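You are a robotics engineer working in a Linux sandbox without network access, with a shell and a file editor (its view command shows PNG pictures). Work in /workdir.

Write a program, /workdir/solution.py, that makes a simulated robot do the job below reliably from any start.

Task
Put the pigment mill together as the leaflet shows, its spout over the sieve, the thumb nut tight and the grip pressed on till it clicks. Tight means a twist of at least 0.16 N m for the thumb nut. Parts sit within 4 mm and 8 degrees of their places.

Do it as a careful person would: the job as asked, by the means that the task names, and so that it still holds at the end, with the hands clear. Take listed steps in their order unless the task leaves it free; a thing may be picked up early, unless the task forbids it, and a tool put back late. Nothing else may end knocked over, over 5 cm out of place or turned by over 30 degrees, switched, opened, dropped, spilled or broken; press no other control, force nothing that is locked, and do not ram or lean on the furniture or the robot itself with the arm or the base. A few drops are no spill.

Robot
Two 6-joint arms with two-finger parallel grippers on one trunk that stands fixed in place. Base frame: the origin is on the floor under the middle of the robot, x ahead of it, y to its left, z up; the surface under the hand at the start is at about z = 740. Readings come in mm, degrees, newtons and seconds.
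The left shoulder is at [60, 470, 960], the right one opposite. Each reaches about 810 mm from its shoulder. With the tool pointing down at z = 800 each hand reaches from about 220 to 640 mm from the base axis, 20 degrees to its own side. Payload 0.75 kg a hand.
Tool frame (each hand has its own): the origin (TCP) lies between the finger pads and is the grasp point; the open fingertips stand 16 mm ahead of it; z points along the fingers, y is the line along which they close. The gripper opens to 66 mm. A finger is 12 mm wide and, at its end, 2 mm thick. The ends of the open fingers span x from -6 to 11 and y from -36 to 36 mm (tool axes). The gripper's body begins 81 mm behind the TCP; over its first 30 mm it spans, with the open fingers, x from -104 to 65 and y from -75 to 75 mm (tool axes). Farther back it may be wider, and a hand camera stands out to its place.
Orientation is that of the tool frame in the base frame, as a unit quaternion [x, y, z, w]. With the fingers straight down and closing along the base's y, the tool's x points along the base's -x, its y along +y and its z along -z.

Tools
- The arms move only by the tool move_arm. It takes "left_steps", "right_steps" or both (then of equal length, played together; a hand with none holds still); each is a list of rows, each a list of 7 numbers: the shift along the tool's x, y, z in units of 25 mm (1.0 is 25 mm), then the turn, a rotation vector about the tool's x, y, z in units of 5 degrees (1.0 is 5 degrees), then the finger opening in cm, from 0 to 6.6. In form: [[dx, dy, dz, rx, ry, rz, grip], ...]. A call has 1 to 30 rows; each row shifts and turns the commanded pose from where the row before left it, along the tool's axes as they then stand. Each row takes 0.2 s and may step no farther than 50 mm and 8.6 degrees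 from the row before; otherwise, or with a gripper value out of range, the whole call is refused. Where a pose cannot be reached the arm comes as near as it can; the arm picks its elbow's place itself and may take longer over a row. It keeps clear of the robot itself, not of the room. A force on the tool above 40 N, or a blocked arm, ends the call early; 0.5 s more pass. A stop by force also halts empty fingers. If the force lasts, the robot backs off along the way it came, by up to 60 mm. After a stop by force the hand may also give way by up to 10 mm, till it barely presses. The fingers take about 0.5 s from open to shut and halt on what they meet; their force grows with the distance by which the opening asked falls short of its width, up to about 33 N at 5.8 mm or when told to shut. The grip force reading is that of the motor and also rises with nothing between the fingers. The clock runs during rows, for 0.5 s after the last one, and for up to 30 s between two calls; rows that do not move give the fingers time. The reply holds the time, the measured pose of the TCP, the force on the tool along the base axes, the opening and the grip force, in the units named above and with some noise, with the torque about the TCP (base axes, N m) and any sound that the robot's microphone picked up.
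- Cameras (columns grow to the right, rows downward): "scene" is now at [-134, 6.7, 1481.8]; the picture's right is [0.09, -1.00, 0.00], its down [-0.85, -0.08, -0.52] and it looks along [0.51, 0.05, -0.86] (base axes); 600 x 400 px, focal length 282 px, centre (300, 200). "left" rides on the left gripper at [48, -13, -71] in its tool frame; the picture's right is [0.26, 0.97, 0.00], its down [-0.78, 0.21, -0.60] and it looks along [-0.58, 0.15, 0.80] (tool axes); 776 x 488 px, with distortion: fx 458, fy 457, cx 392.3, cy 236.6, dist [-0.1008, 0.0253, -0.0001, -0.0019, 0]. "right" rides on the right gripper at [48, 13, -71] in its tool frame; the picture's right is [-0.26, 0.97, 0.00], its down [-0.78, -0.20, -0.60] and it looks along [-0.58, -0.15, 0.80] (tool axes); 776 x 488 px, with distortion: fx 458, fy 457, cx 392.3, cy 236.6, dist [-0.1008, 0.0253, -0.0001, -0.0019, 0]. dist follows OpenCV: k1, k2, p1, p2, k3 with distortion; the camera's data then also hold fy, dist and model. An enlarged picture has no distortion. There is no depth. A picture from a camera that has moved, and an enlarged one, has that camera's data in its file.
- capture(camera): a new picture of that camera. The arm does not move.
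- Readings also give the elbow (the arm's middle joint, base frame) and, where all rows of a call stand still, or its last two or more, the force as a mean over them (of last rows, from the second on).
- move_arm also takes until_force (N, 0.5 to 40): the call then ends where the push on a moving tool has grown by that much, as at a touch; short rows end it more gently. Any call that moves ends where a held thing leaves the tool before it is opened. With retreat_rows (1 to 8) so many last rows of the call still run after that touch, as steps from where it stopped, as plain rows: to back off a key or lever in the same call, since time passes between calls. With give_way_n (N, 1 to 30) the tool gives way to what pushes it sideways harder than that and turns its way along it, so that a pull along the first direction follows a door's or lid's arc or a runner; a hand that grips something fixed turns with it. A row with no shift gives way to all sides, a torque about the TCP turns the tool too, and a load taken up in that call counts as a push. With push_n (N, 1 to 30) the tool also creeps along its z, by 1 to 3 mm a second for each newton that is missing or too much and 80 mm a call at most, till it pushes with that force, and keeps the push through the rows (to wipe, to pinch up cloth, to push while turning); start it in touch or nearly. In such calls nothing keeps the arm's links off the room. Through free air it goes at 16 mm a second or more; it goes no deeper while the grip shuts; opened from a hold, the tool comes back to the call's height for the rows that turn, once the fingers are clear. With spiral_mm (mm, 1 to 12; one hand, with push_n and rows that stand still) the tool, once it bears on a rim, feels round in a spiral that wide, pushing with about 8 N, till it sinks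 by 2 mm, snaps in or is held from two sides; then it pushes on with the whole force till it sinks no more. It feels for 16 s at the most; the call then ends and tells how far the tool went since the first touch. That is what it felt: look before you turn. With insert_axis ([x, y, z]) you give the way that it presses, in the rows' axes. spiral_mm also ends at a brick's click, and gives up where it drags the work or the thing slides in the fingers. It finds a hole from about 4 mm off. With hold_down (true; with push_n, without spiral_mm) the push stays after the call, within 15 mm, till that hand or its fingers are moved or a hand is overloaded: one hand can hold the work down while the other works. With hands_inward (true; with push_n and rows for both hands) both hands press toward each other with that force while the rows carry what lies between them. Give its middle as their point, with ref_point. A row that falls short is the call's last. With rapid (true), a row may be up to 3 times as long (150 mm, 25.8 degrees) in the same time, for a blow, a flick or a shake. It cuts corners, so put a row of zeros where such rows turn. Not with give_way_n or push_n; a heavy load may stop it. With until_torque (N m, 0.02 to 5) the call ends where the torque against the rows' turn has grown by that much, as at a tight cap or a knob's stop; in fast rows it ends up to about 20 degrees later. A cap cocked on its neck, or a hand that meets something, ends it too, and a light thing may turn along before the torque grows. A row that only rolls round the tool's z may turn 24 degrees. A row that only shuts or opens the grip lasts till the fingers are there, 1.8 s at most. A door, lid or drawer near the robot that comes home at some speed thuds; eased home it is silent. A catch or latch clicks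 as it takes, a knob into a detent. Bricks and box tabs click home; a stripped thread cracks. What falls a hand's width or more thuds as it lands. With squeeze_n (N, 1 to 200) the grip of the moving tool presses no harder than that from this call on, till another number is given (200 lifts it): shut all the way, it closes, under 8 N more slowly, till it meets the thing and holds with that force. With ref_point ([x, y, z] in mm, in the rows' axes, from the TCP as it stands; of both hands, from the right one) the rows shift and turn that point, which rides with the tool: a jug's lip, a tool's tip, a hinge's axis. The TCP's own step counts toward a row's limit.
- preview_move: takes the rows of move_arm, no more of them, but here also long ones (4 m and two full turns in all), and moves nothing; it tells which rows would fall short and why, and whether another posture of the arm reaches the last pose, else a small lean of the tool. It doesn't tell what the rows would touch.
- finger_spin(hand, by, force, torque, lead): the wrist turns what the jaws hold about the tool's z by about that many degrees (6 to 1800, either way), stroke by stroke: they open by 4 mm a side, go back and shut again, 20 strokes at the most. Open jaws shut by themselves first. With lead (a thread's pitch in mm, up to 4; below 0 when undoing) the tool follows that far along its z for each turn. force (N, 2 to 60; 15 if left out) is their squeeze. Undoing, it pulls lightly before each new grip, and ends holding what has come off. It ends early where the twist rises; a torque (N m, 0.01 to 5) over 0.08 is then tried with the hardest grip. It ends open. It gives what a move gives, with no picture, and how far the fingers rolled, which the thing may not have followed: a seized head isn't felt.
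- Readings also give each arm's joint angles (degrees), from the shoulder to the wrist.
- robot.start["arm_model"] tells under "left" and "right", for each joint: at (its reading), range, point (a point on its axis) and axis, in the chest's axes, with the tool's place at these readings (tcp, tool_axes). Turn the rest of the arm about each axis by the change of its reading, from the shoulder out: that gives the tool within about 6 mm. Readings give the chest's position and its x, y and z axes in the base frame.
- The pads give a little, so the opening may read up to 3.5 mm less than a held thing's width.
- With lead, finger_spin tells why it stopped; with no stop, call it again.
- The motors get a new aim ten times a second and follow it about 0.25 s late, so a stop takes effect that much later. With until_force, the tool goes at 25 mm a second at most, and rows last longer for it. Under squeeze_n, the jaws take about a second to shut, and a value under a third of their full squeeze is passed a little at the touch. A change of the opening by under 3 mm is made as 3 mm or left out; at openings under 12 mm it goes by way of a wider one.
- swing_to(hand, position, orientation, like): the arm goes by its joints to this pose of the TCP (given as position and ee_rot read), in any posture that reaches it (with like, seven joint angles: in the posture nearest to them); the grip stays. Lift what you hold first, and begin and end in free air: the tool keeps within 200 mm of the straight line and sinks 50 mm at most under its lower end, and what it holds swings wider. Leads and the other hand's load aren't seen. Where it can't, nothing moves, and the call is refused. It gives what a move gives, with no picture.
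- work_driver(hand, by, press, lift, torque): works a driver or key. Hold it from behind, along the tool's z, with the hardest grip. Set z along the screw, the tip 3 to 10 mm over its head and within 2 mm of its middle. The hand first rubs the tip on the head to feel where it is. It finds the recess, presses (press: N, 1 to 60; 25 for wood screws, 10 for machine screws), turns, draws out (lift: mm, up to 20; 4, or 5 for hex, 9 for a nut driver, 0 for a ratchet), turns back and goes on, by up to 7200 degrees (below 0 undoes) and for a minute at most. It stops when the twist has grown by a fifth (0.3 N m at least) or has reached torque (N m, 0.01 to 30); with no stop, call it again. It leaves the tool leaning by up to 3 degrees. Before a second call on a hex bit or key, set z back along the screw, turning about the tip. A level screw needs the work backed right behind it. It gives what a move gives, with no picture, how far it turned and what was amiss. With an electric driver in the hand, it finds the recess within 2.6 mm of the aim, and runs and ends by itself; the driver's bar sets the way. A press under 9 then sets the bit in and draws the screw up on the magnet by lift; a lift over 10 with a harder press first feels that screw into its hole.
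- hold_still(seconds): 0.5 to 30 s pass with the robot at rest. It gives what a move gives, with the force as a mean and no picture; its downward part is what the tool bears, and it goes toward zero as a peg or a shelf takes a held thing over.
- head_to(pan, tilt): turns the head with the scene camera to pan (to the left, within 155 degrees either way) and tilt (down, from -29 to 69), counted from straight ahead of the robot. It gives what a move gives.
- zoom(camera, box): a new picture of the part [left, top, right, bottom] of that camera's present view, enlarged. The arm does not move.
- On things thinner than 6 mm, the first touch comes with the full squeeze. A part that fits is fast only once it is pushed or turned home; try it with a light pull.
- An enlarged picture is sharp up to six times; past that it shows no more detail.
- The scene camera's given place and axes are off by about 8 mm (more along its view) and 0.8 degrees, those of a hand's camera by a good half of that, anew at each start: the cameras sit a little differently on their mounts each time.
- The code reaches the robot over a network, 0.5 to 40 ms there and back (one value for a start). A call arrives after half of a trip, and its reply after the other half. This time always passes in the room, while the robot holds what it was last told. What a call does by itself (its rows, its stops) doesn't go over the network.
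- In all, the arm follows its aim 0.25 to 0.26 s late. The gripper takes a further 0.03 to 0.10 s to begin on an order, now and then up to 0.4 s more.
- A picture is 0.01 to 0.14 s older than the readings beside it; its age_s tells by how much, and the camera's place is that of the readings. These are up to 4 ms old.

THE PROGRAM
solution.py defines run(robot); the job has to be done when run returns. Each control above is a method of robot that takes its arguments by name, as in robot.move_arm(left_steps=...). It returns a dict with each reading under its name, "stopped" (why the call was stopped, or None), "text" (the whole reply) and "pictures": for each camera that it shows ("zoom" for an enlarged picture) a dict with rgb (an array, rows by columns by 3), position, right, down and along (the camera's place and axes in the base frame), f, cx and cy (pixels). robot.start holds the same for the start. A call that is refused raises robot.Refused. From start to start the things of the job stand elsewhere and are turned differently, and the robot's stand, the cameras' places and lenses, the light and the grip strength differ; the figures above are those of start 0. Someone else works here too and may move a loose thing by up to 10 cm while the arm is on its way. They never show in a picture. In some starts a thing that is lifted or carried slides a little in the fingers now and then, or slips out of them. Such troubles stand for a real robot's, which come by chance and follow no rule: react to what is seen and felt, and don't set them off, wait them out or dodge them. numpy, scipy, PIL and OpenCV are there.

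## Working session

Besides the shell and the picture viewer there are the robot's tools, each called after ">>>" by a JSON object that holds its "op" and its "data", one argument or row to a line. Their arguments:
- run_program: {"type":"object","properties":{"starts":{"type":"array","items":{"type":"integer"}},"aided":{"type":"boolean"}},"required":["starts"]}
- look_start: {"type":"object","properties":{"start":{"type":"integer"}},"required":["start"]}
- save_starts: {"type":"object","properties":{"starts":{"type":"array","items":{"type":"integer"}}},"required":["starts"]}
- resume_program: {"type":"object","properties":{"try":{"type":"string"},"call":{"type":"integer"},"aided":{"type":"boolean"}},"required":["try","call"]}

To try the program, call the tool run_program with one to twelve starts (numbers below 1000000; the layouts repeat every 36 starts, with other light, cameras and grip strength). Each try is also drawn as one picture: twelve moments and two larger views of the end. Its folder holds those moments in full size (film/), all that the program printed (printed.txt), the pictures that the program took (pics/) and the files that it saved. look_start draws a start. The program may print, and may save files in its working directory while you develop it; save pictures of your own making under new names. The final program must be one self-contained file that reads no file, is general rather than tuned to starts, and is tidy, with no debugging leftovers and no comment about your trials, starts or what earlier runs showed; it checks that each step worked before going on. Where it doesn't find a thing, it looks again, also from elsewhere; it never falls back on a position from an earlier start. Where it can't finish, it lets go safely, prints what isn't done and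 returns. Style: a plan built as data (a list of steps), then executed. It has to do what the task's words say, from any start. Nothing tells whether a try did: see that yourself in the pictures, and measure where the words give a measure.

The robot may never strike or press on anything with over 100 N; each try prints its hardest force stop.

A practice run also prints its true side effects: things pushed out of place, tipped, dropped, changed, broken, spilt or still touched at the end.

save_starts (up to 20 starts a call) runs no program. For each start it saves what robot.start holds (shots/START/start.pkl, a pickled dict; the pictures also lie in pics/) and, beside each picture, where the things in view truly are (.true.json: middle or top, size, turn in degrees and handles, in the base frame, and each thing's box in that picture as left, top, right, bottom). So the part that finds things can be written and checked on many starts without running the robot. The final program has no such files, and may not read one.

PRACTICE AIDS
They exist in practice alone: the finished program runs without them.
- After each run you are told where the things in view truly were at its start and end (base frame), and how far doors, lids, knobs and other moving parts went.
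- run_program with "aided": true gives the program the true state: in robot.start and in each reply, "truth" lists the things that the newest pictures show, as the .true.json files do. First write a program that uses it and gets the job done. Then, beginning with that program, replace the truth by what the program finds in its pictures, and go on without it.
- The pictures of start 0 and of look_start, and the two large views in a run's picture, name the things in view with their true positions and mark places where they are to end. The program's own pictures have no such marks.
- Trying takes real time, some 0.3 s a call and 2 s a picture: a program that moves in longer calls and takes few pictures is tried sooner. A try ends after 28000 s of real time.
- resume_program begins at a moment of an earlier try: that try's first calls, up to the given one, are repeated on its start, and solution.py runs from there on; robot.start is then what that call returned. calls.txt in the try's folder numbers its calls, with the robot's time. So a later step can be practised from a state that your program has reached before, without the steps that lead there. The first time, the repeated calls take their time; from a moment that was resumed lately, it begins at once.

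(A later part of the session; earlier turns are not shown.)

```bash
cd /workdir && sed -n 1,300p src/g_job.py
```

```text
# ----------------------------------------------------------------------------
# The work
# ----------------------------------------------------------------------------

FIRST_STROKE = 40.0
TWIST = 0.27
GRIP_PUSHES = (6, 9, 12, 15, 18)


class Fitter:
    def __init__(self, robot):
        self.link = Link(robot)
        self.bench = Bench(self.link)
        self.lookout = Lookout(self.bench)
        self.arms, self.parts = self.link.arms, self.bench.parts
        self.handy, self.clicks_before = None, 0

    # Getting ready

    def survey(self):
        for arm in self.arms:
            arm.take_stock()
            self.bench.park(arm)
        self.lookout.find_stand()
        self.lookout.find_parts()

    def find_camera(self, arm):
        """Finds where the hand's camera sits from the fingers' outlines."""
        pairs = []
        for opening in (WIDE_OPEN, 40, 16):
            arm.grip(opening, rest=3)
            view = arm.look()
            fingers = [Frame(finger.T, arm.tool, finger.shape) for finger in arm.fingers]
            if not pairs:
                outlines = [outline(view, finger, fingers)[1:] for finger in fingers]
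                _, offset = best_shifts(slide(view, *map(np.concatenate, zip(*outlines)), 60, 4), 4, 1)[0]
                middle = view.pixels(arm.tool.T[:3, 3])
                arm.camera.T[:3, 3] += (view.ray(middle) - view.ray(middle + offset)) @ arm.tool.T[:3, :3] * 90
            pairs += [(view, finger) for finger in fingers]
        fit(pairs, {arm.camera: (4, 0.3)}, reaches=(30, 20, 12, 8))
        scores = fit(pairs, {arm.camera: (2, 0.2)}, reaches=(4, 2, 2))
        log(arm.name, 'camera', arm.camera.T[:3, 3], np.array(scores)[:, 0])  #DEV
        arm.grip(WIDE_OPEN)
        return np.median([score for score, _ in scores]) > 0.6

    def sight_stand(self, arm):
        """Calibrates an arm by one more picture of the stand."""
        bench, view, things = self.bench, arm.look(), self.bench.solids()
        bodies, expected, results = [bench.stand, bench.brackets], arm.tool.T, []
        for _, middle, offset in matches(view, bench.stand, things, 40 if len(arm.sightings) > 1 else 110, count=3):
            arm.tool.T = expected
            swing_camera(view, arm.tool, middle, offset)
            fit([(view, body) for body in bodies], {arm.tool: (10, 3)}, things, (16, 12, 8, 6))
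            scores = fit([(view, body) for body in bodies], {arm.tool: (5, 1.5)}, things, (4, 3, 2))
            results.append((np.average([s for s, _ in scores], weights=[n + 1 for _, n in scores]), arm.tool.T))
        score, arm.tool.T = max(results, key=lambda result: result[0], default=(0, expected))
        dev_draw('calib', view, bodies, things, (score, gap(expected, arm.tool.T)))  #DEV
        if score > 0.45:
            arm.calibrate(arm.tool.T, apply(bench.stand.world, (25, 0, 50)))
        arm.tool.T = arm.tool_at(arm.q)

    def calibrate(self, side):
        arm = self.arms[side == "right"]
        bench, target = self.bench, apply(self.bench.stand.world, (25, 0, 50))
        postures, _ = bench.viewpoints(arm, target, (240, 300, 370), (-30, -15, 0, 15, 30), 40, bench.other(arm).bodies())
        postures = postures[np.abs(postures[:, 5]) < 100]
        visited, camera_found = [], False
        while len(arm.sightings) < 6:
            if len(visited) >= min(12, len(postures)):
                raise Trouble(f"the {arm.name} hand does not see the stand")
            if visited:
                novelty = norm((postures[:, None] - visited) * (3, 2, 1.5, 1, 1, 0.5), axis=2).min(1)
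            else:
                novelty = -norm(postures[:, 3:] - (0, 70, 0), axis=1)
            visited.append(postures[novelty.argmax()])
            bench.travel(arm, visited[-1], margin=35.0)
            camera_found = camera_found or self.find_camera(arm)
            if camera_found:
                self.sight_stand(arm)
        bench.park(arm)

    # Taking a part

    def locate(self, part):
        """Looks over the loose parts with the head, and for this one with the hands if the head does not see it."""
        bench = self.bench
        for arm in self.arms:
            bench.park(arm)
        self.lookout.find_parts(part)
        places = apply(bench.board.world, at_height(list(itertools.product((-270, -50, 160, 370), (-190, 110))), 0))
        for place in sorted(places, key=lambda place: norm(place - part.centre)):
            if part.found:
                return
            options = [(strain(q) + 6 * sight[2], arm, q) for arm in self.arms
                       for q, sight in zip(*bench.viewpoints(arm, place, (300, 360), range(-30, 31, 15), 30))]
            if options:
                _, arm, q = min(options, key=lambda option: option[0])
                bench.park(bench.other(arm))
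                arm.opening = WIDE_OPEN
                bench.travel(arm, q, margin=30.0)
                Search(bench, arm.look()).find(part)
        if not part.found:
            raise Trouble(f"the {part.name} is nowhere to be seen")

    def spot(self, arm, part, reach):
        """Looks for a loose part within reach mm of where it is thought to lie."""
        view, things = arm.look(), self.bench.solids()
        expected, centre, results = part.T, part.centre, []
        pixel = view.pixels(centre)
        for _, _, offset in matches(view, part, things, reach * view.f[0] / norm(centre - view.frame.world[:3, 3]), count=3):
            part.T = pose(level_point(view, pixel + offset, centre[2]) - centre) @ expected
            fit([(view, part)], {part: (4, 4, 4 if part.on_mill else 1.5, 4, 4, 4)}, things, (16, 10, 6))
            score = fit([(view, part)], {part: (2, 2, 1, 2, 2, 2)}, things, (4, 3, 2))[0][0]
            results.append((score, part.T))
        score, part.T = max(results, key=lambda result: result[0], default=(0, expected))
        if score < 0.5:
            score, part.T = max((score, part.T), Search(self.bench, view).match_near(part, centre, reach), key=lambda result: result[0])
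        dev_draw('spot ' + part.name, view, [part], things, (score, gap(expected, part.T)))  #DEV
        log('  ', dev_truth(self, part))  #DEV
        if score < 0.42:
            part.T, part.found = expected, False
            part.missed_at.append(centre)
            raise Trouble(f"the {part.name} is not where it was")

    def see_in_hand(self, arm, view=None):
        """Finds how the held part sits between the fingers."""
        part, view, things = arm.held, view or arm.look(), self.bench.solids()
        expected, results = part.T, []
        pixel, distance = view.pixels(part.centre), norm(part.centre - view.frame.world[:3, 3])
        for offset in [(0, 0)] + [offset for _, _, offset in matches(view, part, things, 50, count=2)]:
            part.T = pose((view.ray(pixel + offset) - view.ray(pixel)) @ arm.tool.T[:3, :3] * distance) @ expected
            fit([(view, part)], {part: (3, 1, 3, 4, 7, 4)}, things, (20, 14, 9, 6))
            results.append((fit([(view, part)], {part: (1.5, 2.5)}, things, (4, 3, 2))[0][0], part.T))
        score, part.T = max(results, key=lambda result: result[0])
        dev_draw('hand ' + part.name, view, [part], things, (score, gap(expected, part.T)))  #DEV
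        return score

    def pick(self, part, arm, tool, grasp):
        bench, planned, approach = self.bench, part.world, inv(part.world) @ tool
        bench.park(bench.other(arm))
        arm.opening = part.opening
        bench.reach(arm, tool @ shift(z=-BACK_OFF))
        self.spot(arm, part, 25)
        moved = gap(planned @ pose(part.hold), part.world @ pose(part.hold))
        if norm(moved[:3]) > 12 or norm(moved[3:]) > 20:
            raise Trouble(f"the {part.name} lies otherwise than planned for")
        arm.line(part.world @ approach @ shift(z=-22), step=12)
        self.spot(arm, part, 8)
        arm.settle(part.world @ approach, within=1.2, tries=2, step=6)
        arm.grip(0, rest=3)
        log('width', arm.width)  #DEV
        if not max(part.width - 5, 0.5) < arm.width < part.width + 4:
            raise Trouble(f"the fingers missed the {part.name}")
        part.taken_from = None if part.on_mill else part.world
        arm.held, part.parent, part.T = part, arm.tool, inv(grasp)
        self.lift(arm)
        if self.see_in_hand(arm) < 0.35:
            raise Trouble(f"the {part.name} is not seen in the hand")

    def lift(self, arm):
        """Lifts the held part clear. One that sticks on the mill is let go."""
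        part, start, rise = arm.held, arm.tool.T, self.bench.rise(arm.held)
        if not self.bench.over_seat(part):
            return arm.line(lifted(start, rise), step=7, rest=2)
        for height in np.linspace(0, rise, int(rise / 20) + 2)[1:]:
            arm.line(lifted(start, height), step=4, rest=2, learn=False)
            if arm.tool.T[2, 3] < start[2, 3] + height - 11:
                arm.take_stock()
                self.release(arm)
                raise Trouble(f"the {part.name} sticks on the mill")

    def release(self, arm):
        part = arm.held
        self.bench.set_loose(part)
        arm.held, part.on_mill = None, self.bench.over_seat(part)
        arm.grip(part.opening, rest=2)

    def withdraw(self, arm):
        arm.line(arm.tool.T @ shift(z=-BACK_OFF), step=10, rest=2)

    # Putting a part in its place

    def watch(self, arm, target, tools):
        """Brings the other hand to where its camera sees the target from the side."""
        watcher = self.bench.other(arm)
        working = [body for tool in tools for body in arm.bodies(arm.joints_for(tool))]
        postures, sights = self.bench.viewpoints(watcher, target, (210, 260, 330, 420), (20, 30, 40, 50), 30, working)
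        if not len(postures):
            raise Trouble("no place to watch from")
        eyes = (watcher.tool_at(postures) @ watcher.camera.T)[:, :3, 3]
        own = unit(np.cross(target - (tools[0] @ arm.camera.T)[:3, 3], UP))
        marks = target + np.vstack([at_height(polygon(14, 6), z) for z in (-12, 6)])
        screens = arm.bodies(arm.joints_for(tools[0])) + [self.bench.stand]
        hidden = np.array([1 - visible_from(eye, marks, screens).mean() for eye in eyes])
        costs = strain(postures) + 4 * hidden + 3 * (1 - np.abs(sights @ own)) + norm(eyes - target, axis=1) / 150
        log('watch', costs.min().round(2), 'hidden', hidden[costs.argmin()].round(2), 'sight', sights[costs.argmin()], 'dist', norm(eyes - target, axis=1)[costs.argmin()].round())  #DEV
        watcher.opening = WIDE_OPEN
        self.bench.travel(watcher, postures[costs.argmin()], margin=25.0)

    def measure(self, arm, part, rough=False):
        """Takes a picture with each camera to find where the part is. Returns how well it matches."""
        target = part.world[:3, 3] - 20 * UP
        views = [arm.look(), self.bench.other(arm).close_up(target, 85), self.lookout.close_up(target)]
        dev_case(self, arm, part, views, rough)  #DEV
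        return self.fit_all(arm, part, views, rough)

    def fit_all(self, arm, part, views, rough):
        """Fits the part, the mill and both hands to the pictures of the working hand, the watching hand and the head."""
        bench, watcher = self.bench, self.bench.other(arm)
        seated = [other for other in self.parts.values() if other.seated and other is not part]
        for other in seated:
            bench.set_seated(other)
        things, mill = bench.solids(), [bench.stand] + seated
        pairs = [(view, body) for body in [part] + mill for view in views]
        before = [frame.T for frame in (arm.tool, watcher.tool, part, bench.stand)]  #DEV
        if rough:
            if arm.held is part:
                self.see_in_hand(arm, views[0])
            fit([(views[1], body) for body in mill], {watcher.tool: (3, 0.5)}, things, (22, 15, 10, 6), spacing=9)
            frames, results = (arm.tool, watcher.tool, part), []
            start = [frame.T for frame in frames]
            for step in [np.zeros(3), *scan(pairs, arm.tool, things, (8, 8, 4), 2)]:
                arm.tool.T, watcher.tool.T, part.T = pose(step) @ start[0], start[1], start[2]
                scores = fit(pairs, {arm.tool: (2, 0.4), watcher.tool: (1, 0.2), part: (0.7, 1.0)}, things, (12, 7, 4), spacing=9)
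                results.append((sum(score * count for score, count in scores) - 0.1 * norm(gap(start[0], arm.tool.T)[:3]) ** 2,
                                [frame.T for frame in frames]))
                DEV.setdefault('starts', []).append((step, results[-1][0], gap(start[0], arm.tool.T)))  #DEV
            arm.tool.T, watcher.tool.T, part.T = max(results, key=lambda result: result[0])[1]
        spreads = {other: (other.play[0],) * 2 + (0.25, 0.3, 0.3, other.play[1]) for other in seated}
        spreads.update({arm.tool: (1.0, 0.2), watcher.tool: (1.5, 0.3), part: (1.0, 1.5), bench.stand: (0.3, 0.3, 0.01, 0.01, 0.01, 0.1)})
        scores = fit(pairs, spreads, things, (8, 5, 3, 2))
        for view in views: dev_draw('measure ' + part.name, view, [part] + mill, things, (np.array(scores)[:6, 0], *[gap(T, f.T) for T, f in zip(before, (arm.tool, watcher.tool, part, bench.stand))]) if view is views[0] else '')  #DEV
        for hand in self.arms:
            hand.set_trim(hand.tool.T)
        return max(scores[0][0], scores[1][0])

    def align(self, arm, height, within):
        """Brings the held part over its seat, at this height, by what both cameras see."""
        part = arm.held
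        for attempt in range(4):
            believed = part.world
            if self.measure(arm, part, rough=attempt == 0) < 0.35:
                raise Trouble(f"the {part.name} is not seen in the hand")
            goal = part.nearest(lifted(self.bench.seat(part), height))
            miss, surprise = gap(part.world, goal), gap(believed, part.world)
            log(' align', miss, 'surprise', surprise, dev_truth(self, part))  #DEV
            if norm(miss[:2]) < within and abs(miss[2]) < 3.5 and norm(miss[3:]) < 1.5:
                return
            arm.settle(goal @ inv(part.T), within, tries=2, step=5)
            if norm(surprise[:3]) < within / 2 and norm(miss[:3]) < 6:
                return

    def stir(self, arm, target, radius, turn):
        """Leads the held part round the target in a spiral, turning it to and fro, so that it finds its way in."""
        t = np.linspace(0, 1, 20)
        size = np.minimum(np.minimum(0.35 + t, 6 * (1 - t)), 1)
        tools = [target @ shift(*(s * radius * np.array([np.cos(a), np.sin(a)]))) @ rz(s * turn * np.sin(0.7 * a)) @ inv(arm.held.T)
                 for s, a in zip(size, 6 * np.pi * t)]
        arm.follow(arm.joints_for(np.array(tools)), learn=False)

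    def lower(self, arm, floor, radius):
        """Lowers the held part till it is floor mm above its seat, gently where the fit gets tight, stirring it if it stalls.

        Returns the height that it got to."""
        part, stalls = arm.held, 0
        target = part.nearest(self.bench.seat(part))

        def height():
            return part.world[2, 3] - target[2, 3]

        while height() > floor + 1.2 and stalls < 3:
            start = height()
            aim = max(floor - 2.5, min(part.entry, start) - 4.5 - stalls if start > part.entry - 5 else start - 20)
            arm.line(lifted(target, aim) @ inv(part.T), step=4, rest=0, learn=False)
            log('  lower', round(aim, 1), gap(lifted(target, aim), part.world))  #DEV
            if height() > max(aim + 3, floor + 1.2):
                self.stir(arm, lifted(target, aim), radius * (1 + 0.5 * stalls), 2 + stalls if part.symmetry else 0)
                log('  stirred', gap(lifted(target, aim), part.world))  #DEV
            stalls = stalls + 1 if height() > start - 1.5 else 0
        return height()

    def put_down(self, arm, target):
        part = arm.held
        self.bench.reach(arm, lifted(target, LIFT) @ inv(part.T))
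        self.see_in_hand(arm)
        arm.settle(lifted(part.nearest(target), 7) @ inv(part.T), within=1.5, tries=2)
        arm.line(lifted(part.nearest(target), -3) @ inv(part.T), step=3, rest=0, learn=False)
        self.release(arm)
        part.T = part.nearest(pose((*part.T[:2, 3], target[2, 3]), target[:3, :3]))
        self.withdraw(arm)

    def hover(self, arm, seat, turn):
        """Brings the held part over its seat, and the other hand to where it can watch."""
        part = arm.held
        tools = [lifted(seat, rise) @ inv(part.T) for rise in (part.entry, part.clear + 25, 0)]
        self.bench.reach(arm, lifted(seat, part.clear + 18) @ inv(part.T))
        last = seat @ rz(turn) @ inv(part.T)
        self.watch(arm, lifted(seat, part.entry)[:3, 3], tools + [last, last @ shift(z=-BACK_OFF)])
        if part.clear > part.entry:
            self.align(arm, part.clear + 10, 2.5)
```

```bash
cd /workdir && sed -n 300,580p src/g_job.py
```

```text
            self.align(arm, part.clear + 10, 2.5)
            arm.line(lifted(part.nearest(self.bench.seat(part)), part.entry + 7) @ inv(part.T), step=7)

    def thread_on(self, arm, floor=0.0):
        """Lowers the held part onto its seat, or to this height above it."""
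        part = arm.held
        for radius in (1.5, 2, 2.5, 2.5):
            self.align(arm, part.entry + 5, 1.2)
            height = self.lower(arm, floor, radius)
            self.measure(arm, part, rough=True)
            log('height', height, self.bench.offset(part))  #DEV
            if self.bench.offset(part)[0] < 3:
                return
            arm.line(lifted(arm.tool.T, part.entry + 5 - height), step=4, rest=2, learn=False)
        raise Trouble(f"the {part.name} does not go on")

    def bring(self, part, turn=0.0):
        """Takes a part, by way of the board if need be, and holds it over its seat. Returns the arm that holds it."""
        for _ in range(4):
            stations, legs = self.bench.route(part, turn)
            _, arm, kind = legs[0]
            tool, grasp = stations[0].best(arm, kind)
            target = stations[1].best(arm, kind)[0] @ inv(grasp)
            log(' grasp', arm.name, 'z', tool[:3, 2], '->', (target @ grasp)[:3, 2], 'q', arm.joints_for(tool), arm.joints_for(target @ grasp), 'skew', norm(gap(tool, part.world @ grasp)[3:]).round())  #DEV
            self.pick(part, arm, tool, grasp)
            if len(legs) == 1:
                self.hover(arm, target, turn)
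                return arm
            self.put_down(arm, target)
        raise Trouble(f"the {part.name} could not be brought into a good grip")

    def leave(self, arm):
        """Lets go of the held part and checks that it sits in its place."""
        part = arm.held
        self.release(arm)
        self.withdraw(arm)
        part.found = self.measure(arm, part, rough=True) > 0.35
        log('SEATED', part.name, gap(part.nearest(self.bench.stand.world @ part.seat), part.world), dev_truth(self, part))  #DEV
        if not self.sits(part):
            raise Trouble(f"the {part.name} does not sit in its place")
        self.bench.set_seated(part)

    def sits(self, part):
        distance, angle = self.bench.offset(part)
        return part.found and distance < 3 and angle < 4.5

    def place(self, name):
        part = self.parts[name]
        self.locate(part)
        if self.sits(part):
            return self.bench.set_seated(part)
        arm = self.bring(part)
        self.thread_on(arm)
        self.leave(arm)

    # The thumb nut

    def arc(self, part, tool, angle, step):
        """The tool poses, at most step degrees apart, of a turn about the part's seat."""
        seat = self.bench.seat(part)
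        return np.array([seat @ rz(a) @ inv(seat) @ tool for a in np.linspace(0, angle, int(abs(angle) / step) + 2)])

    def start_thread(self, part):
        """Sets the nut on the spindle's tip and gives it a first turn."""
        arm = self.bring(part, turn=-FIRST_STROKE)
        for attempt in range(5):
            self.align(arm, part.entry + 5, 1.0)
            pressed = lifted(part.nearest(self.bench.seat(part)), THREAD_START - 3.5)
            arm.line(pressed @ inv(part.T), step=4, rest=0, learn=False)
            self.stir(arm, pressed, 1.5 + 0.3 * attempt, 0)
            self.measure(arm, part, rough=True)
            miss = gap(part.nearest(lifted(self.bench.seat(part), THREAD_START)), part.world)
            log('thread', miss, dev_truth(self, part))  #DEV
            if norm(miss[:2]) < 1.6 and miss[2] < 0.8 and norm(miss[3:]) < 4:
                break
            arm.line(lifted(arm.tool.T, 7), step=4, rest=2, learn=False)
        else:
            raise Trouble(f"the {part.name} does not find the thread")
        tools = self.arc(part, lifted(part.world, -2) @ inv(part.T), -FIRST_STROKE, 5)
        arm.follow(arm.joints_for(tools[1:]), learn=False)
        self.release(arm)
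        self.withdraw(arm)
        part.found = self.measure(arm, part, rough=True) > 0.35
        if not self.on_thread(part):
            raise Trouble(f"the {part.name} has not caught the thread")
        self.handy = arm

    def on_thread(self, part):
        return part.found and self.bench.over_seat(part) and self.bench.height(part) < THREAD_START + 1.2 and lean(part.world) < 5

    def screw_on(self, name):
        part = self.parts[name]
        self.locate(part)
        if not self.on_thread(part):
            self.start_thread(part)
        self.screw_tight(part)

    def screw_tight(self, part):
        """Turns the nut down stroke by stroke till the twist stops the hand twice in a row."""
        bench = self.bench
        arm, grasp, angle = bench.best_stroke(part, self.handy)
        log('strokes', arm.name, angle, grasp[:3, 2])  #DEV
        height, stops, idle, unseen = bench.height(part), 0, 0, np.inf

        def first_pose():
            return lifted(bench.seat(part), height) @ grasp

        bench.park(bench.other(arm))
        arm.opening = part.opening
        bench.reach(arm, first_pose() @ shift(z=-BACK_OFF))
        self.watch(arm, part.centre, [*self.arc(part, first_pose(), -angle, 20), first_pose() @ shift(z=-BACK_OFF)])
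        self.measure(arm, part, rough=True)
        arm.line(first_pose(), step=6)
        for _ in range(int(1.5 * THREAD_START / PITCH * 360 / angle) + 6):
            travel = PITCH * angle / 360
            if unseen > 400 or height < travel + 0.6:
                part.T = part.nearest(lifted(bench.seat(part), height))
                if self.measure(arm, part) < 0.35:
                    raise Trouble(f"the {part.name} is not seen on the spindle")
                height, unseen = bench.height(part), 0
                log('nut at', height, dev_truth(self, part))  #DEV
                idle += height < 0.45
                if height < 0.8 and (stops >= 2 or idle > 2 + 150 / angle):
                    self.withdraw(arm)
                    return bench.set_seated(part)
                if stops >= 4:
                    raise Trouble(f"the {part.name} binds before it is down")
                arm.settle(first_pose(), within=1.5, tries=1)
            tools = self.arc(part, first_pose(), -angle, 3 if height < travel + 0.4 else 7.9)
            arm.grip(0)
            if abs(arm.width - part.width) > 3.5:
                raise Trouble(f"the fingers missed the {part.name}")
            stopped = arm.follow(arm.joints_for(tools[1:]), learn=False, until_torque=TWIST)["stopped"]
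            log(' stroke', DEV['last'][arm.name + '_ft_torque'], gap(tools[-1], arm.tool.T))  #DEV
            arm.grip(part.opening)
            turned = min(np.linspace(0, angle, len(tools))[np.argmin([norm(gap(T, arm.tool.T)[3:]) for T in tools])], angle)
            if stopped:
                arm.take_stock()
            stops, unseen = (stops + 1, np.inf) if stopped else (0, unseen + angle)
            height = max(height - PITCH * turned / 360, 0)
            arm.follow(arm.joints_for(self.arc(part, first_pose(), -turned, 7.9)[-2::-1]))
        raise Trouble(f"the {part.name} does not get tight")

    # The grip

    def clicked(self):
        return self.link.clicks > self.clicks_before

    def press(self, arm, forces):
        """Presses straight down, harder and harder, till the click is heard or the fingers slide."""
        start, q = arm.tool.T, arm.q
        for arm.push in forces:
            arm.follow([q], rest=2, learn=False)
            log('push', arm.push, DEV['last'][arm.name + '_force'], gap(start, arm.tool.T), self.clicked())  #DEV
            if self.clicked() or norm(gap(start, arm.tool.T)[:3]) > 4.5:
                break
        for arm.push in np.linspace(arm.push, 0, 4)[1:]:
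            arm.follow([q], learn=False)

    def press_top(self, part):
        """Presses on the part's top with shut fingers, which bear more than their grip does."""
        bench = self.bench
        arm, touch = bench.best_press(part)
        bench.park(bench.other(arm))
        arm.opening = 0
        bench.reach(arm, lifted(part.world, LIFT) @ touch)
        self.watch(arm, part.centre, [lifted(part.world, rise) @ touch for rise in (0, LIFT)])
        part.found = self.measure(arm, part, rough=True) > 0.35
        if not self.sits(part):
            raise Trouble(f"the {part.name} is not on its pin")
        arm.settle(lifted(part.world, 5) @ touch, within=1.0, step=5)
        arm.line(lifted(part.world, -2) @ touch, step=3, learn=False)
        self.press(arm, range(8, 37, 4))
        arm.line(lifted(part.world, LIFT) @ touch, step=6, rest=2)

    def press_on(self, name):
        part = self.parts[name]
        if not part.seated:
            self.locate(part)
        if not self.sits(part):
            self.bench.set_loose(part)
            arm = self.bring(part)
            self.clicks_before = self.link.clicks
            self.thread_on(arm, floor=1.5)
            self.press(arm, GRIP_PUSHES)
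            self.leave(arm)
        if not self.clicked():
            self.press_top(part)
        if not self.clicked():
            raise Trouble(f"the {part.name} has not clicked")

    # Ending a step, well or badly

    def stand_clear(self):
        for arm in self.arms:
            self.bench.park(arm)

    def free_hands(self):
        """Takes both hands away from the work; a part that is still held is put down on the board."""
        bench = self.bench
        for arm in sorted(self.arms, key=lambda arm: arm.held is not None):
            arm.take_stock()
            part = arm.held
            if part is not None and arm.width > 0.2 * part.width:
                self.see_in_hand(arm)
                self.lift(arm)
                self.put_down(arm, bench.resting_place(arm))
            else:
                if part is not None:
                    self.release(arm)
                    part.found = False
                elif arm.opening == 0:
                    arm.grip(min(arm.width + 20, WIDE_OPEN), rest=2)
                if clearance(*arm.feelers(arm.q, arm.width), bench.obstacles(), cap=15.0)[0] < 15:
                    self.withdraw(arm)
            bench.park(arm)


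def attempt(action, *arguments):
    """Runs an action; returns what went wrong, if anything."""
    try:
        action(*arguments)
    except (Trouble, ArithmeticError, LookupError, ValueError, RuntimeError, cv2.error) as trouble:
        log('TROUBLE', action.__name__, arguments, trouble, '' if isinstance(trouble, Trouble) else traceback.format_exc())  #DEV
        return str(trouble) or type(trouble).__name__
    return None


PLAN = [
    ("find the stand and the parts", Fitter.survey),
    ("calibrate the left arm", Fitter.calibrate, "left"),
    ("calibrate the right arm", Fitter.calibrate, "right"),
    ("put the cup into the ring", Fitter.place, "cup"),
    ("put the sieve on the cup", Fitter.place, "sieve"),
    ("put the pan on the post, its spout over the sieve", Fitter.place, "pan"),
    ("put the bed stone on the post", Fitter.place, "bed stone"),
    ("put the runner stone on the bed stone", Fitter.place, "runner stone"),
    ("put the crank on the runner stone", Fitter.place, "crank"),
    ("put the collar on the crank", Fitter.place, "collar"),
    ("screw the thumb nut tight", Fitter.screw_on, "thumb nut"),
    ("press the grip on till it clicks", Fitter.press_on, "grip"),
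    ("take the hands away", Fitter.stand_clear),
]
TRIES = 6


def carry_out(fitter, words, action, *arguments):
    """Does one step of the plan, freeing the hands and beginning anew when it goes wrong. Returns whether it is done."""
    for _ in range(TRIES):
        trouble = attempt(action, fitter, *arguments)
        if trouble is None:
            return True
        print(f"Could not {words}: {trouble}.")
        if all(attempt(fitter.free_hands) for _ in range(3)):
            break
        checkpoint(fitter, f'trouble{DEV["calls"]}')  #DEV
    return False


def execute(fitter, plan):
    for number, step in enumerate(plan):
        if not carry_out(fitter, *step):
            print("Not done: " + "; ".join(words for words, *_ in plan[number:]) + ".")
            return
        checkpoint(fitter, f'{len(PLAN) - len(plan) + number + 1}')  #DEV
    print("The mill is put together.")


def run(robot):
    execute(Fitter(robot), PLAN)
```

```bash
cd /workdir && cat src/b_vision.py src/f_find.py
```

```text
# ----------------------------------------------------------------------------
# Seeing: shapes are fitted to the edges in pictures
# ----------------------------------------------------------------------------


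class Frame:
    """A pose relative to a parent frame, with the shape that stands there."""

    def __init__(self, T, parent=None, shape=None):
        self.T, self.parent, self.shape = T.copy(), parent, shape

    @property
    def world(self):
        return self.T if self.parent is None else self.parent.world @ self.T

    def chain(self):
        return [self] + ([] if self.parent is None else self.parent.chain())


class View:
    """A picture, with the frame of the camera that took it."""

    BINS = 8

    def __init__(self, picture, frame):
        self.frame = frame
        self.rgb = np.asarray(picture["rgb"])[..., :3]
        self.size = np.array(self.rgb.shape[1::-1])
        self.f = np.array([picture["f"], picture.get("fy", picture["f"])], float)
        self.centre = np.array([picture["cx"], picture["cy"]], float) - 0.5
        self.dist = np.array(picture["dist"], float) if picture.get("dist") is not None else np.zeros(5)
        self.log = np.log(cv2.GaussianBlur(self.rgb.astype(np.float32), (0, 0), 0.7) + 25)
        self.tones = self.log @ np.float32([[0.33, 1.3, 0.6], [0.34, -1.3, 0.6], [0.33, 0, -1.2]])
        self.maps = {}

    def pixels(self, points):
        """Pixel places of points in the world; far outside for those behind the camera."""
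        p = apply(inv(self.frame.world), points)
        x, y = np.moveaxis(p[..., :2] / np.maximum(p[..., 2:], 1e-3), -1, 0)
        k1, k2, p1, p2, _ = self.dist
        r2 = np.minimum(x * x + y * y, 1.5)
        gain = 1 + k1 * r2 + k2 * r2 * r2
        return np.stack([x * gain + 2 * p1 * x * y + p2 * (r2 + 2 * x * x),
                         y * gain + p1 * (r2 + 2 * y * y) + 2 * p2 * x * y], -1) * self.f + self.centre

    def ray(self, pixel):
        camera = np.array([[self.f[0], 0, self.centre[0]], [0, self.f[1], self.centre[1]], [0, 0, 1]])
        xy = cv2.undistortPoints(np.array(pixel, float).reshape(1, 1, 2), camera, self.dist).ravel()
        return unit(self.frame.world[:3, :3] @ np.r_[xy, 1])

    def inside(self, pixels, border=3):
        return ((pixels > border) & (pixels < self.size - 1 - border)).all(-1)

    def sample(self, image, pixels):
        flat = np.float32(pixels).reshape(len(pixels), -1, 2)
        values = cv2.remap(image, flat, None, cv2.INTER_LINEAR, borderMode=cv2.BORDER_REPLICATE)
        return values.reshape(pixels.shape[:-1] + image.shape[2:])

    def edge_maps(self, step):
        """Edge strength (0 to 1) in each direction, at one value for every step pixels."""
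        if step not in self.maps:
            tones = cv2.GaussianBlur(self.tones, (0, 0), 0.6 if step <= 2 else 1.0)
            gx, gy = (cv2.Sobel(tones, cv2.CV_32F, *d, ksize=3) / 8 for d in ((1, 0), (0, 1)))
            xx, yy, xy = (gx * gx).sum(2), (gy * gy).sum(2), (gx * gy).sum(2)
            floor = (0.022 if step <= 2 else 0.017) ** 2
            maps = []
            for a in np.arange(self.BINS) * np.pi / self.BINS:
                across = xx * np.cos(a) ** 2 + yy * np.sin(a) ** 2 + xy * np.sin(2 * a)
                strength = np.float32(np.maximum(4 * across - 3 * (xx + yy), 0) / (xx + yy + floor))
                if step > 2:
                    strength = cv2.dilate(strength, np.ones((3, 3), np.uint8) if step <= 4 else np.ones((5, 5), np.uint8))
                strength = cv2.GaussianBlur(strength, (0, 0), 0.4 * step)
                maps.append(np.ascontiguousarray(strength[::step, ::step]))
            self.maps[step] = maps
        return self.maps[step]


def visible_from(eye, points, things, own=None):
    """Which points no thing hides; things other than own may ask for a margin."""
    clear = np.ones(len(points), bool)
    for thing in things:
        back = inv(thing.world)
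        slack = 0.35 if thing is own else getattr(thing.shape, "slack", 0.35)
        clear[clear] = ~thing.shape.hides(apply(back, eye), apply(back, points[clear]), slack)
    return clear


def outline(view, body, others=(), spacing=5.0, most=400, border=3):
    """The body's visible edge samples: own points, pixels, normals in the picture, weights (shared where edges coincide)."""
    T = body.world
    own, tangents, weights = body.shape.edges(apply(inv(T), view.frame.world[:3, 3]))
    points = apply(T, own)
    pixels = view.pixels(points)
    run = view.pixels(points + tangents @ T[:3, :3].T * Shape.SPACING) - pixels
    length = norm(run, axis=1) * view.inside(pixels, border)
    spacing = max(spacing, length.sum() / (1.5 * most))
    walked = np.floor(np.cumsum(length) / spacing)
    keep = np.flatnonzero(np.diff(walked, prepend=0) > 0)
    keep = keep[visible_from(view.frame.world[:3, 3], points[keep], [body] + [o for o in others if o is not body], body)]
    tangents, apart = run[keep] / length[keep, None], pixels[keep] - pixels[keep, None]
    along, across = np.einsum("ijk,ik->ij", apart, tangents), np.einsum("ijk,ik->ij", apart, tangents[:, ::-1] * (1, -1))
    crowd = (np.maximum(1 - np.abs(along) / spacing, 0) * (np.abs(across) < 1.5)).sum(1)
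    return own[keep], pixels[keep], tangents[:, ::-1] * (1, -1), weights[keep] / crowd


def edge_peaks(view, pixels, normals, reach):
    """Along each normal: the offsets and the strengths (0 to 1) of the edges found."""
    offsets = np.arange(-reach - 2, reach + 2.1, 0.5)
    sideways = normals[:, ::-1] * (1, -1)
    grid = (pixels[:, None, None] + normals[:, None, None] * offsets[:, None, None]
            + sideways[:, None, None] * np.array([-2.0, -0.7, 0.7, 2.0])[:, None])
    tones = view.sample(view.tones, grid)
    profile = tones.mean(2)
    slope = norm(profile[:, 3:] - profile[:, :-3], axis=2) / 1.5
    skew = norm(tones[:, :, 3] - tones[:, :, 0], axis=2)[:, 2:-3] / 4
    left, middle, right = slope[:, :-2], slope[:, 1:-1], slope[:, 2:]
    peak = (middle > left) & (middle >= right)
    between = 0.25 * (left - right) / np.minimum(left - 2 * middle + right, -1e-9)
    strength = peak * middle ** 2 / (middle ** 2 + 0.022 ** 2 + 5 * skew ** 2)
    best = np.argsort(-strength, axis=1)[:, :max(2, min(6, int(reach)))]
    places = offsets[2:-3] + 0.25 + np.clip(between, -0.25, 0.25)
    return np.take_along_axis(places, best, 1), np.take_along_axis(strength, best, 1)


def fit(pairs, spreads, things=(), reaches=(8, 4, 2), spacing=5.0, most=400):
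    """Adjusts frames so that each (view, body) pair's edges match the picture.

    spreads tells for each frame how far it may be off: (mm, degrees), or six values.
    Returns each pair's share of matched edges and its count of samples."""
    loose, expected, size = list(spreads), [frame.T for frame in spreads], 6 * len(spreads)
    stiffness = np.concatenate([np.repeat(s, 6 // len(s)) for s in spreads.values()] + [[]]) ** -2.0
    scores = []
    for reach in reaches:
        terms = []
        for view, body in pairs:
            own, pixels, normals, weights = outline(view, body, things, spacing, most)
            if len(own) < 4:
                terms.append(None)
                continue
            points = apply(body.world, own)
            slope = np.stack([((view.pixels(points + 0.01 * d) - pixels) * normals).sum(1) for d in np.eye(3)], 1) * 100
            J = np.zeros((len(own), size))
            for i, frame in enumerate(loose):
                sign = (frame in body.chain()) - (frame in view.frame.chain())
                axes = np.eye(3) if frame.parent is None else frame.parent.world[:3, :3]
                lever = np.radians(np.cross(points - frame.world[:3, 3], slope))
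                J[:, 6 * i:6 * i + 6] = sign * np.c_[slope @ axes, lever @ axes]
            terms.append((J, weights, *edge_peaks(view, pixels, normals, reach)))
        drift = np.concatenate([gap(T, frame.T) for T, frame in zip(expected, loose)] + [[]])
        step = np.zeros(size)
        for width in np.geomspace(0.6 * reach, max(0.2 * reach, 0.55), 7):
            H, g, scores = np.diag(stiffness), -stiffness * drift, []
            for term in terms:
                if term is None:
                    scores.append((0.0, 0))
                    continue
                J, weights, places, strength = term
                miss = places - (J @ step)[:, None]
                pull = strength ** 2 * np.exp(-0.5 * (miss / width) ** 2)
                trust = weights[:, None] * pull / (pull.sum(1, keepdims=True) + 0.15) / (1.0 + width ** 2)
                H = H + J.T @ (J * trust.sum(1)[:, None])
                g = g + J.T @ (trust * places).sum(1)
                match = (strength * np.exp(-0.5 * (miss / 1.0) ** 2)).max(1)
                scores.append((float(match @ weights / weights.sum()), len(J)))
            step = np.linalg.solve(H, g)
        for i, frame in enumerate(loose):
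            frame.T = nudge(frame.T, step[6 * i:6 * i + 6])
    return scores


def normal_bins(normals):
    return np.round(np.arctan2(normals[:, 1], normals[:, 0]) / np.pi * View.BINS).astype(int) % View.BINS


def scan(pairs, frame, things, reaches, count):
    """The shifts of a frame, within these reaches along the three axes, at which the pairs' edges match best."""
    steps = np.stack(np.meshgrid(*(np.arange(-reach, reach + 0.1, 0.8) for reach in reaches), indexing="ij"), -1)
    scores = -3 * ((steps / reaches) ** 2).sum(-1)
    for view, body in pairs:
        sign = (frame in body.chain()) - (frame in view.frame.chain())
        if sign:
            own, _, normals, weights = outline(view, body, things, 10, 60)
            maps = np.pad(np.array(view.edge_maps(4)), ((0, 0), (0, 1), (0, 1)))
            cells = np.round(view.pixels(apply(body.world, own) + sign * steps[..., None, :]) / 4)
            x, y = np.moveaxis(np.clip(cells, -1, np.array(maps.shape[:0:-1]) - 1).astype(int), -1, 0)
            scores += maps[normal_bins(normals), y, x] @ weights
    peaks = scores >= maximum_filter(scores, 3)
    return steps[peaks][np.argsort(-scores[peaks])[:count]]


def slide(view, pixels, normals, weights, reach, step):
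    """Slides an outline over the picture: the edge scores for all shifts within reach pixels."""
    maps, n = view.edge_maps(step), int(np.ceil(reach / step))
    height, width = maps[0].shape
    total = np.zeros((2 * n + 1, 2 * n + 1), np.float32)
    for (x, y), b, w in zip((np.round(pixels / step).astype(int) - n).tolist(), normal_bins(normals).tolist(), weights.tolist()):
        x0, y0, x1, y1 = max(x, 0), max(y, 0), min(x + 2 * n + 1, width), min(y + 2 * n + 1, height)
        if x1 > x0 and y1 > y0:
            total[y0 - y:y1 - y, x0 - x:x1 - x] += w * maps[b][y0:y1, x0:x1]
    return total / max(weights.sum(), 1e-6)


def best_shifts(scores, step, count):
    """The highest local peaks of slide's result, as (score, shift in pixels)."""
    rows, columns = np.nonzero(scores >= cv2.dilate(scores, np.ones((5, 5), np.uint8)))
    order = np.argsort(-scores[rows, columns])[:count]
    return [(float(scores[rows[i], columns[i]]), (np.array([columns[i], rows[i]]) - len(scores) // 2) * step)
            for i in order]


def matches(view, body, things, reach, step=4, count=1):
    """Where a body's outline fits best within reach pixels: (score, its middle pixel, shift) for each place."""
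    _, pixels, normals, weights = outline(view, body, things, most=250, border=-reach / 2)
    if len(pixels) < 12:
        return []
    scores = slide(view, pixels, normals, weights, reach, step)
    return [(score, pixels.mean(0), offset) for score, offset in best_shifts(scores, step, count)]


def swing_camera(view, frame, middle, offset):
    """Turns a frame about the camera so that what was expected at a pixel lies at its offset place."""
    eye = pose(view.frame.world[:3, 3])
    frame.T = eye @ turn_onto(view.ray(middle + offset), view.ray(middle)) @ inv(eye) @ frame.T


def level_point(view, pixel, height):
    """The point at this height that a pixel shows."""
    eye, ray = view.frame.world[:3, 3], view.ray(pixel)
    return eye + ray * (height - eye[2]) / min(ray[2], -0.05)


def camera_pose(picture):
    R = np.c_[picture["right"], picture["down"], picture["along"]]
    return pose(picture["position"], Rotation.from_matrix(R).as_matrix())


# ----------------------------------------------------------------------------
# Finding the stand and the parts
# ----------------------------------------------------------------------------


SURROUNDS = 135.0


class Search:
    """Looks for loose parts in one view: for patches that stand out from the wood, then for the parts' edges there."""

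    CELL = 2.5

    def __init__(self, bench, view):
        self.bench, self.view, self.eye = bench, view, view.frame.world[:3, 3]
        lines = (np.arange(low - SURROUNDS, high + SURROUNDS, self.CELL) for low, high in zip(BOARD.min(0), BOARD.max(0)))
        grid = np.insert(np.stack(np.meshgrid(*lines), -1), 2, 8, -1)
        self.points = apply(bench.board.world, grid)
        pixels = view.pixels(self.points)
        self.tones, self.seen = view.sample(view.tones, pixels), view.inside(pixels)
        beyond = (np.abs(grid[..., :2] - BOARD.mean(0)) - np.ptp(BOARD, axis=0) / 2).max(-1)
        grain = median_filter(self.tones[:, ::4], size=(1, 31, 1)).repeat(4, 1)[:, :grid.shape[1]]
        oddness = (((self.tones - grain) / (0.2, 0.04, 0.06)) ** 2).sum(-1)
        self.oddness = oddness / (1 + oddness)
        self.odds = self.seen * self.odds_at(self.points)
        near = self.seen & (beyond < 40)
        bare = (self.tones - (ground(grid) < 0)[..., None] * TABLE_TONE)[near][::7]
        bare = bare[visible_from(self.eye, self.points[near][::7], self.screens())]
        self.board_tone = np.median(bare, axis=0) if len(bare) else np.median(view.tones[::9, ::9], axis=(0, 1)) - TABLE_TONE

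    def odds_at(self, points):
        """Less than one behind the board, where the leaflet shows pictures of the parts."""
        x, y, _ = np.moveaxis(apply(inv(self.bench.board.world), points), -1, 0)
        return 1 - np.interp(y, (125, 165), (0, 0.5)) * (np.abs(x - 30) < 230)

    def screens(self, part=None):
        return [thing for thing in self.bench.solids() + [self.bench.deck, self.bench.brackets] if thing not in (part, self.bench.board)]

    def likeness(self, tones, part):
        """How much more like the part than like the board or the table these tones are, from 0 to 1."""
        def like(tone, spread):
            return np.exp(-0.5 * (((tones - self.board_tone - tone) / spread) ** 2).sum(-1))

        own = like(TONES[part.name], (0.55 if part.name in SHINE else 0.38, 0.045, 0.07) + np.abs(TONES[part.name]) * (0, 0.12, 0.15))
        return own / (own + 2 * like(0, (0.5, 0.028, 0.04)) + 2 * like(TABLE_TONE, (0.5, 0.03, 0.06)) + 0.1)

    def blobs(self, part, count):
        """The points at which a patch of the part's size stands out most, the more so if it has its colour."""
        like = self.likeness(self.tones, part) * (0.5 + self.oddness) + self.oddness * (0.7 if part.name in SHINE else 0.1)
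        like = np.float32(like * self.odds)
        some = np.nonzero(like > 0.05)
        like[some] *= visible_from(self.eye, self.points[some], self.screens(part))
        size = int((max(part.girth, part.height / 2) + 4) / self.CELL)
        disc = cv2.getStructuringElement(cv2.MORPH_ELLIPSE, (2 * size + 1,) * 2)
        contrast = cv2.filter2D(cv2.GaussianBlur(like, (0, 0), 1.5), -1, disc / disc.sum()) - 0.8 * cv2.GaussianBlur(like, (0, 0), 1.8 * size)
        peaks = contrast >= cv2.dilate(contrast, disc)
        peaks &= contrast > 0.025
        return self.points[peaks][np.argsort(-contrast[peaks])[:count]]

    def postures(self, part, point, step):
        """The ways in which a part may lie at a point, each with a handicap for being unusual."""
        rolls = part.name == "grip"
        upright = [(rz(yaw), 0.05 * rolls) for yaw in range(0, max(part.symmetry, 1), step)]
        if part.on_mill:
            tipped = [(turn(15 * hinge) @ R, 0.03) for R, _ in upright[::3] for hinge in at_height(polygon(1, 6), 0)]
            return [(R, 0.0) for R, _ in upright] + tipped
        lying = [(rz(yaw) @ rx(90), 0.04 * (not rolls)) for yaw in range(0, 360, 18)]
        postures = upright + lying + [(R @ rx(180), 0.07) for R, _ in upright]
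        steepest = np.degrees(np.arcsin(min(BOARD_THICKNESS / part.girth, 0.7)))
        board = self.bench.board.world
        for axis, side in itertools.product((0, 1), (-1, 1)):
            if abs(side * apply(inv(board), point)[axis] - (side * BOARD[:, axis]).max()) < max(part.radius, part.height) + 15:
                hinge = np.cross(UP, board[:3, axis] * side) * steepest
                postures += [(turn(hinge * share) @ R, 0.01) for R, _ in (lying if rolls else upright) for share in (0.5, 0.85)]
        return postures

    def let_rest(self, part):
        """Moves a part along the line of sight till it lies on the ground, or over its seat if it is on the mill."""
        ray = part.centre - self.eye
        if part.on_mill:
            off = (self.bench.seat(part)[:3, 3] - part.centre)[:2]
            part.T = pose(ray * (off @ ray[:2]) / (ray[:2] @ ray[:2] + 0.01 * ray @ ray)) @ part.T
            return
        moves = np.outer(np.arange(-50, 50, 0.7), ray / ray[2])
        points = apply(inv(self.bench.board.world), apply(part.T, part.shape.skin) + moves[:, None])
        part.T = pose(moves[((points[..., 2] - ground(points)).min(1) > -0.7).argmax()]) @ part.T

    def shown(self, part, points):
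        """The tones at those of the points that are in view."""
        pixels = self.view.pixels(points)
        keep = self.view.inside(pixels) & visible_from(self.eye, points, self.screens(part))
        return self.view.sample(self.view.tones, pixels[:, None])[keep, 0]

    def share_in_view(self, part):
        return len(self.shown(part, apply(part.world, part.shape.skin))) / len(part.shape.skin)

    def refine(self, part):
        """Refines a part's pose; returns how well its edges and its colour match."""
        view, things = self.view, self.screens(part) + [self.bench.board]
        coarse = view.f[0] / norm(part.centre - self.eye) * np.array([4, 2.5, 1.5])
        fit([(view, part)], {part: (3, 3, 3, 5, 5, 5)}, things, coarse.round(), most=200)
        self.let_rest(part)
        edges = fit([(view, part)], {part: (2, 2, 0.5, 2, 2, 2)}, things, (3, 2), most=200)[0][0]
        skin = apply(part.T, part.shape.skin)
        middle, rim = skin.mean(0), skin[ConvexHull(view.pixels(skin), qhull_options="QJ").vertices]
        inner, outer = self.shown(part, middle + 0.8 * (skin - middle)), self.shown(part, middle + 1.35 * (rim - middle))
        if len(inner) < 0.25 * len(skin) or not len(outer) or (part.on_mill and self.bench.height(part) < -4):
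            return 0.0
        colour = self.likeness(inner, part).mean() - max(self.likeness(outer, part).mean() - 0.3, 0)
        DEV['judge'] = np.array([edges, colour, len(inner) / len(skin)])  #DEV
        return edges * min(0.4 + SHINE.get(part.name, 0) + 1.2 * colour, 1) * min(0.7 + 0.5 * len(inner) / len(skin), 1)

    def match_near(self, part, point, reach):
        """The best (score, pose) for a part whose middle is within reach mm of a point."""
        view, things, trials, results = self.view, self.screens(part), [], [(0.0, part.T)]
        pixel, pixels = view.pixels(point), reach * view.f[0] / norm(point - self.eye)
        for R, handicap in self.postures(part, point, 15 if reach > 5 else 5):
            part.T = pose(point) @ R @ pose(-part.middle)
            for score, _, offset in matches(view, part, things, pixels, step=4 if reach > 5 else 2):
                trials.append((score - handicap, handicap, pose(level_point(view, pixel + offset, point[2]) - point) @ part.T))
        for _, handicap, T in sorted(trials, key=lambda trial: -trial[0])[:5]:
            part.T = T
            self.let_rest(part)
            score = self.refine(part) * self.odds_at(part.centre) ** 0.35 - handicap
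            results.append((score * 0.8 ** sum(norm(part.centre - place) < 15 for place in part.missed_at), part.T))
            DEV.setdefault('res', []).append((results[-1][0], DEV.get('judge'), part.T))  #DEV
        return max(results, key=lambda result: result[0])

    def find(self, part, on_mill=False):
        """Looks for a part all over the view, and on the mill if it may be there."""
        known, results = part.T, [(0.0, part.T, False)]
        part.on_mill = on_mill
        for height in sorted({0, part.entry, part.clear}) if on_mill else ():
            results.append((*self.match_near(part, apply(self.bench.seat(part), part.middle + height * UP), 14), True))
        part.on_mill = False
        for point in self.blobs(part, 8):
            if max(result[0] for result in results) < 0.7:
                results.append((*self.match_near(part, point, 6 + 0.7 * part.radius), False))
        score, T, part.on_mill = max(results, key=lambda result: result[0])
        if score > 0.4:
            score, T = max((score, T), self.match_near(part, apply(T, part.middle), 4), key=lambda result: result[0])
        part.found = score > 0.5
        part.T = T if part.found else known
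        DEV['score'] = score  #DEV
        log('find', part.name, round(score, 2), part.centre, lean(part.T).round(), 'mill' * part.on_mill)  #DEV

    def confirm(self, part):
        """Whether a part still lies about where it was, or is hidden there."""
        known = part.T
        if self.share_in_view(part) < 0.6:
            return True
        score, moved = self.refine(part), gap(known @ pose(part.middle), part.T @ pose(part.middle))
        log('confirm', part.name, round(score, 2), moved) if score < 0.6 or norm(moved[:3]) > 4 else None  #DEV
        if score < 0.55 or (norm(moved[:3]) < 4 and norm(moved[3:]) < 15):
            part.T = known
        return score >= 0.55


class Lookout:
    """Uses the head's camera to find the stand and the loose parts."""

    TILE = np.array([99, 66])

    def __init__(self, bench):
        self.bench, self.link, self.eye, self.wide = bench, bench.link, None, None

    def turn_head(self, pan, tilt):
        self.link.call("head_to", pan=float(pan), tilt=float(tilt))
        picture = self.link.picture("scene")
        self.eye = Frame(camera_pose(picture))
        self.wide = View(picture, self.eye)

    def enlarged(self, points):
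        """A view of these points, pieced together from enlarged pictures."""
        pixels = self.wide.pixels(points)
        counts = np.minimum(np.ceil(np.ptp(pixels, axis=0) / self.TILE), self.wide.size // self.TILE).astype(int)
        corner = np.clip(np.round((pixels.min(0) + pixels.max(0) - counts * self.TILE) / 2), 0, self.wide.size - counts * self.TILE)
        tiles = [[self.link.picture("scene", np.r_[corner + self.TILE * (i, j), corner + self.TILE * (i + 1, j + 1)])
                  for i in range(counts[0])] for j in range(counts[1])]
        picture = {**tiles[0][0], "rgb": np.vstack([np.hstack([tile["rgb"] for tile in row]) for row in tiles])}
        return View(picture, self.eye)

    def close_up(self, target):
        return self.enlarged(target + np.array([(-1, -1, 0), (1, 1, 0)]))

    def work_area(self):
        edge = BOARD + np.sign(BOARD) * SURROUNDS
        return apply(self.bench.board.world, np.vstack([at_height(edge, -BOARD_THICKNESS), at_height(edge, 30), (0, 0, 200)]))

    def guess_stand(self, view, yaws):
        """The likeliest poses of the board with the stand on it."""
        board, stand = self.bench.board, self.bench.stand
        height, guesses = TABLE_HEIGHT + BOARD_THICKNESS, []
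        for x, y, yaw in itertools.product((400, 500, 600, 700), range(-300, 301, 100), yaws):
            board.T = stand.T = shift(x, y, height) @ rz(yaw)
            origin = view.pixels(stand.T[:3, 3])
            reach = norm(view.pixels(stand.T[:3, 3] + (0, 65, 0)) - origin)
            scores = sum(share * slide(view, *outline(view, body, (), 3, 120)[1:], reach, 2)
                         for body, share in ((stand, 0.4), (self.bench.brackets, 0.4), (board, 0.2)))
            score, offset = best_shifts(scores, 2, 1)[0]
            guesses.append((score, pose(level_point(view, origin + offset, height)) @ rz(yaw)))
        return [T for _, T in sorted(guesses, key=lambda guess: -guess[0])[:3]]

    def fit_stand(self, view, reaches, depths=(0,)):
        """Corrects the head camera's pose by the stand and the board; returns how well they match."""
        bench, start, results = self.bench, self.eye.T, []
        bodies = [bench.stand, bench.brackets, bench.board]
        for depth in depths:
            self.eye.T = pose(depth * unit(bench.stand.T[:3, 3] - start[:3, 3])) @ start
            scores = fit([(view, body) for body in bodies], {self.eye: (15, 2.5)}, bodies, reaches, most=250)
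            results.append((np.mean([score for score, _ in scores]), self.eye.T))
        score, self.eye.T = max(results, key=lambda result: result[0])
        log('fit_stand', np.array([r[0] for r in results]))  #DEV
        return score

    def find_stand(self):
        bench = self.bench
        for pan, tilt, spread in ((0, 50, 10), (0, 44, 40), (15, 50, 40), (-15, 50, 40)):
            self.turn_head(pan, tilt)
            told = self.eye.T
            corners = self.wide.pixels(box(300, 750, -550, 550, 750, 850))
            view = View(self.link.picture("scene", np.clip(np.r_[corners.min(0), corners.max(0)], 0, np.tile(self.wide.size, 2))), self.eye)
            for T in self.guess_stand(view, -90 + np.arange(-spread, spread + 1, 5)):
                bench.board.T, bench.stand.T, self.eye.T = T, T, told
                self.fit_stand(view, (8, 6, 4, 3, 2), depths=range(-45, 46, 15))
                close = self.enlarged(self.work_area())
                score = self.fit_stand(close, (10, 8, 6, 4, 2, 2), depths=(-8, 0, 8))
                dev_draw('stand', close, [bench.stand, bench.brackets, bench.board], (), (score,))  #DEV
                if score > 0.55:
                    self.anchor(told)
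                    bench.fixtures += [bench.board, bench.brackets, bench.stand, Frame(np.eye(4), bench.board, keep_out_shape())]
                    return
        raise Trouble("the stand was not found")

    def anchor(self, told):
        """Moves the camera and the stand together, level, to agree with the line that the camera is said to look along."""
        step = gap(self.eye.T, told)
        step[:3] -= 0.9 * told[:3, 2] * step[2] / told[2, 2]
        move = nudge(self.eye.T, step * (1, 1, 0, 0, 0, 0.5)) @ inv(self.eye.T)
        for frame in (self.eye, self.bench.board, self.bench.stand):
            frame.T = move @ frame.T
        log('stand', self.bench.stand.T[:3, 3], heading(self.bench.stand.T[:3, 0]), 'eye', gap(told, self.eye.T))  #DEV

    def find_parts(self, wanted=None):
        """Looks again for each loose part that is not where it was. The wanted one may have dropped onto the mill."""
        search = Search(self.bench, self.enlarged(self.work_area()))
        for body, others in ((self.bench.board, [self.bench.brackets]), (self.bench.stand, [])):
            before = body.T  #DEV
            fit([(search.view, thing) for thing in [body] + others], {body: (1.5, 1.5, 0.01, 0.01, 0.01, 0.5)}, search.screens(), (6, 4, 2, 2))
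            log('slid', gap(before, body.T)) if norm(gap(before, body.T)) > 0.3 else None  #DEV
        loose = sorted((part for part in self.bench.parts.values() if not part.seated), key=lambda part: -part.radius)
        for part in loose:
            part.found = part.found and search.confirm(part)
        for part in loose:
            if not part.found:
                search.find(part, on_mill=part is wanted)
        dev_draw('parts', search.view, [part for part in loose if part.found], ())  #DEV
```

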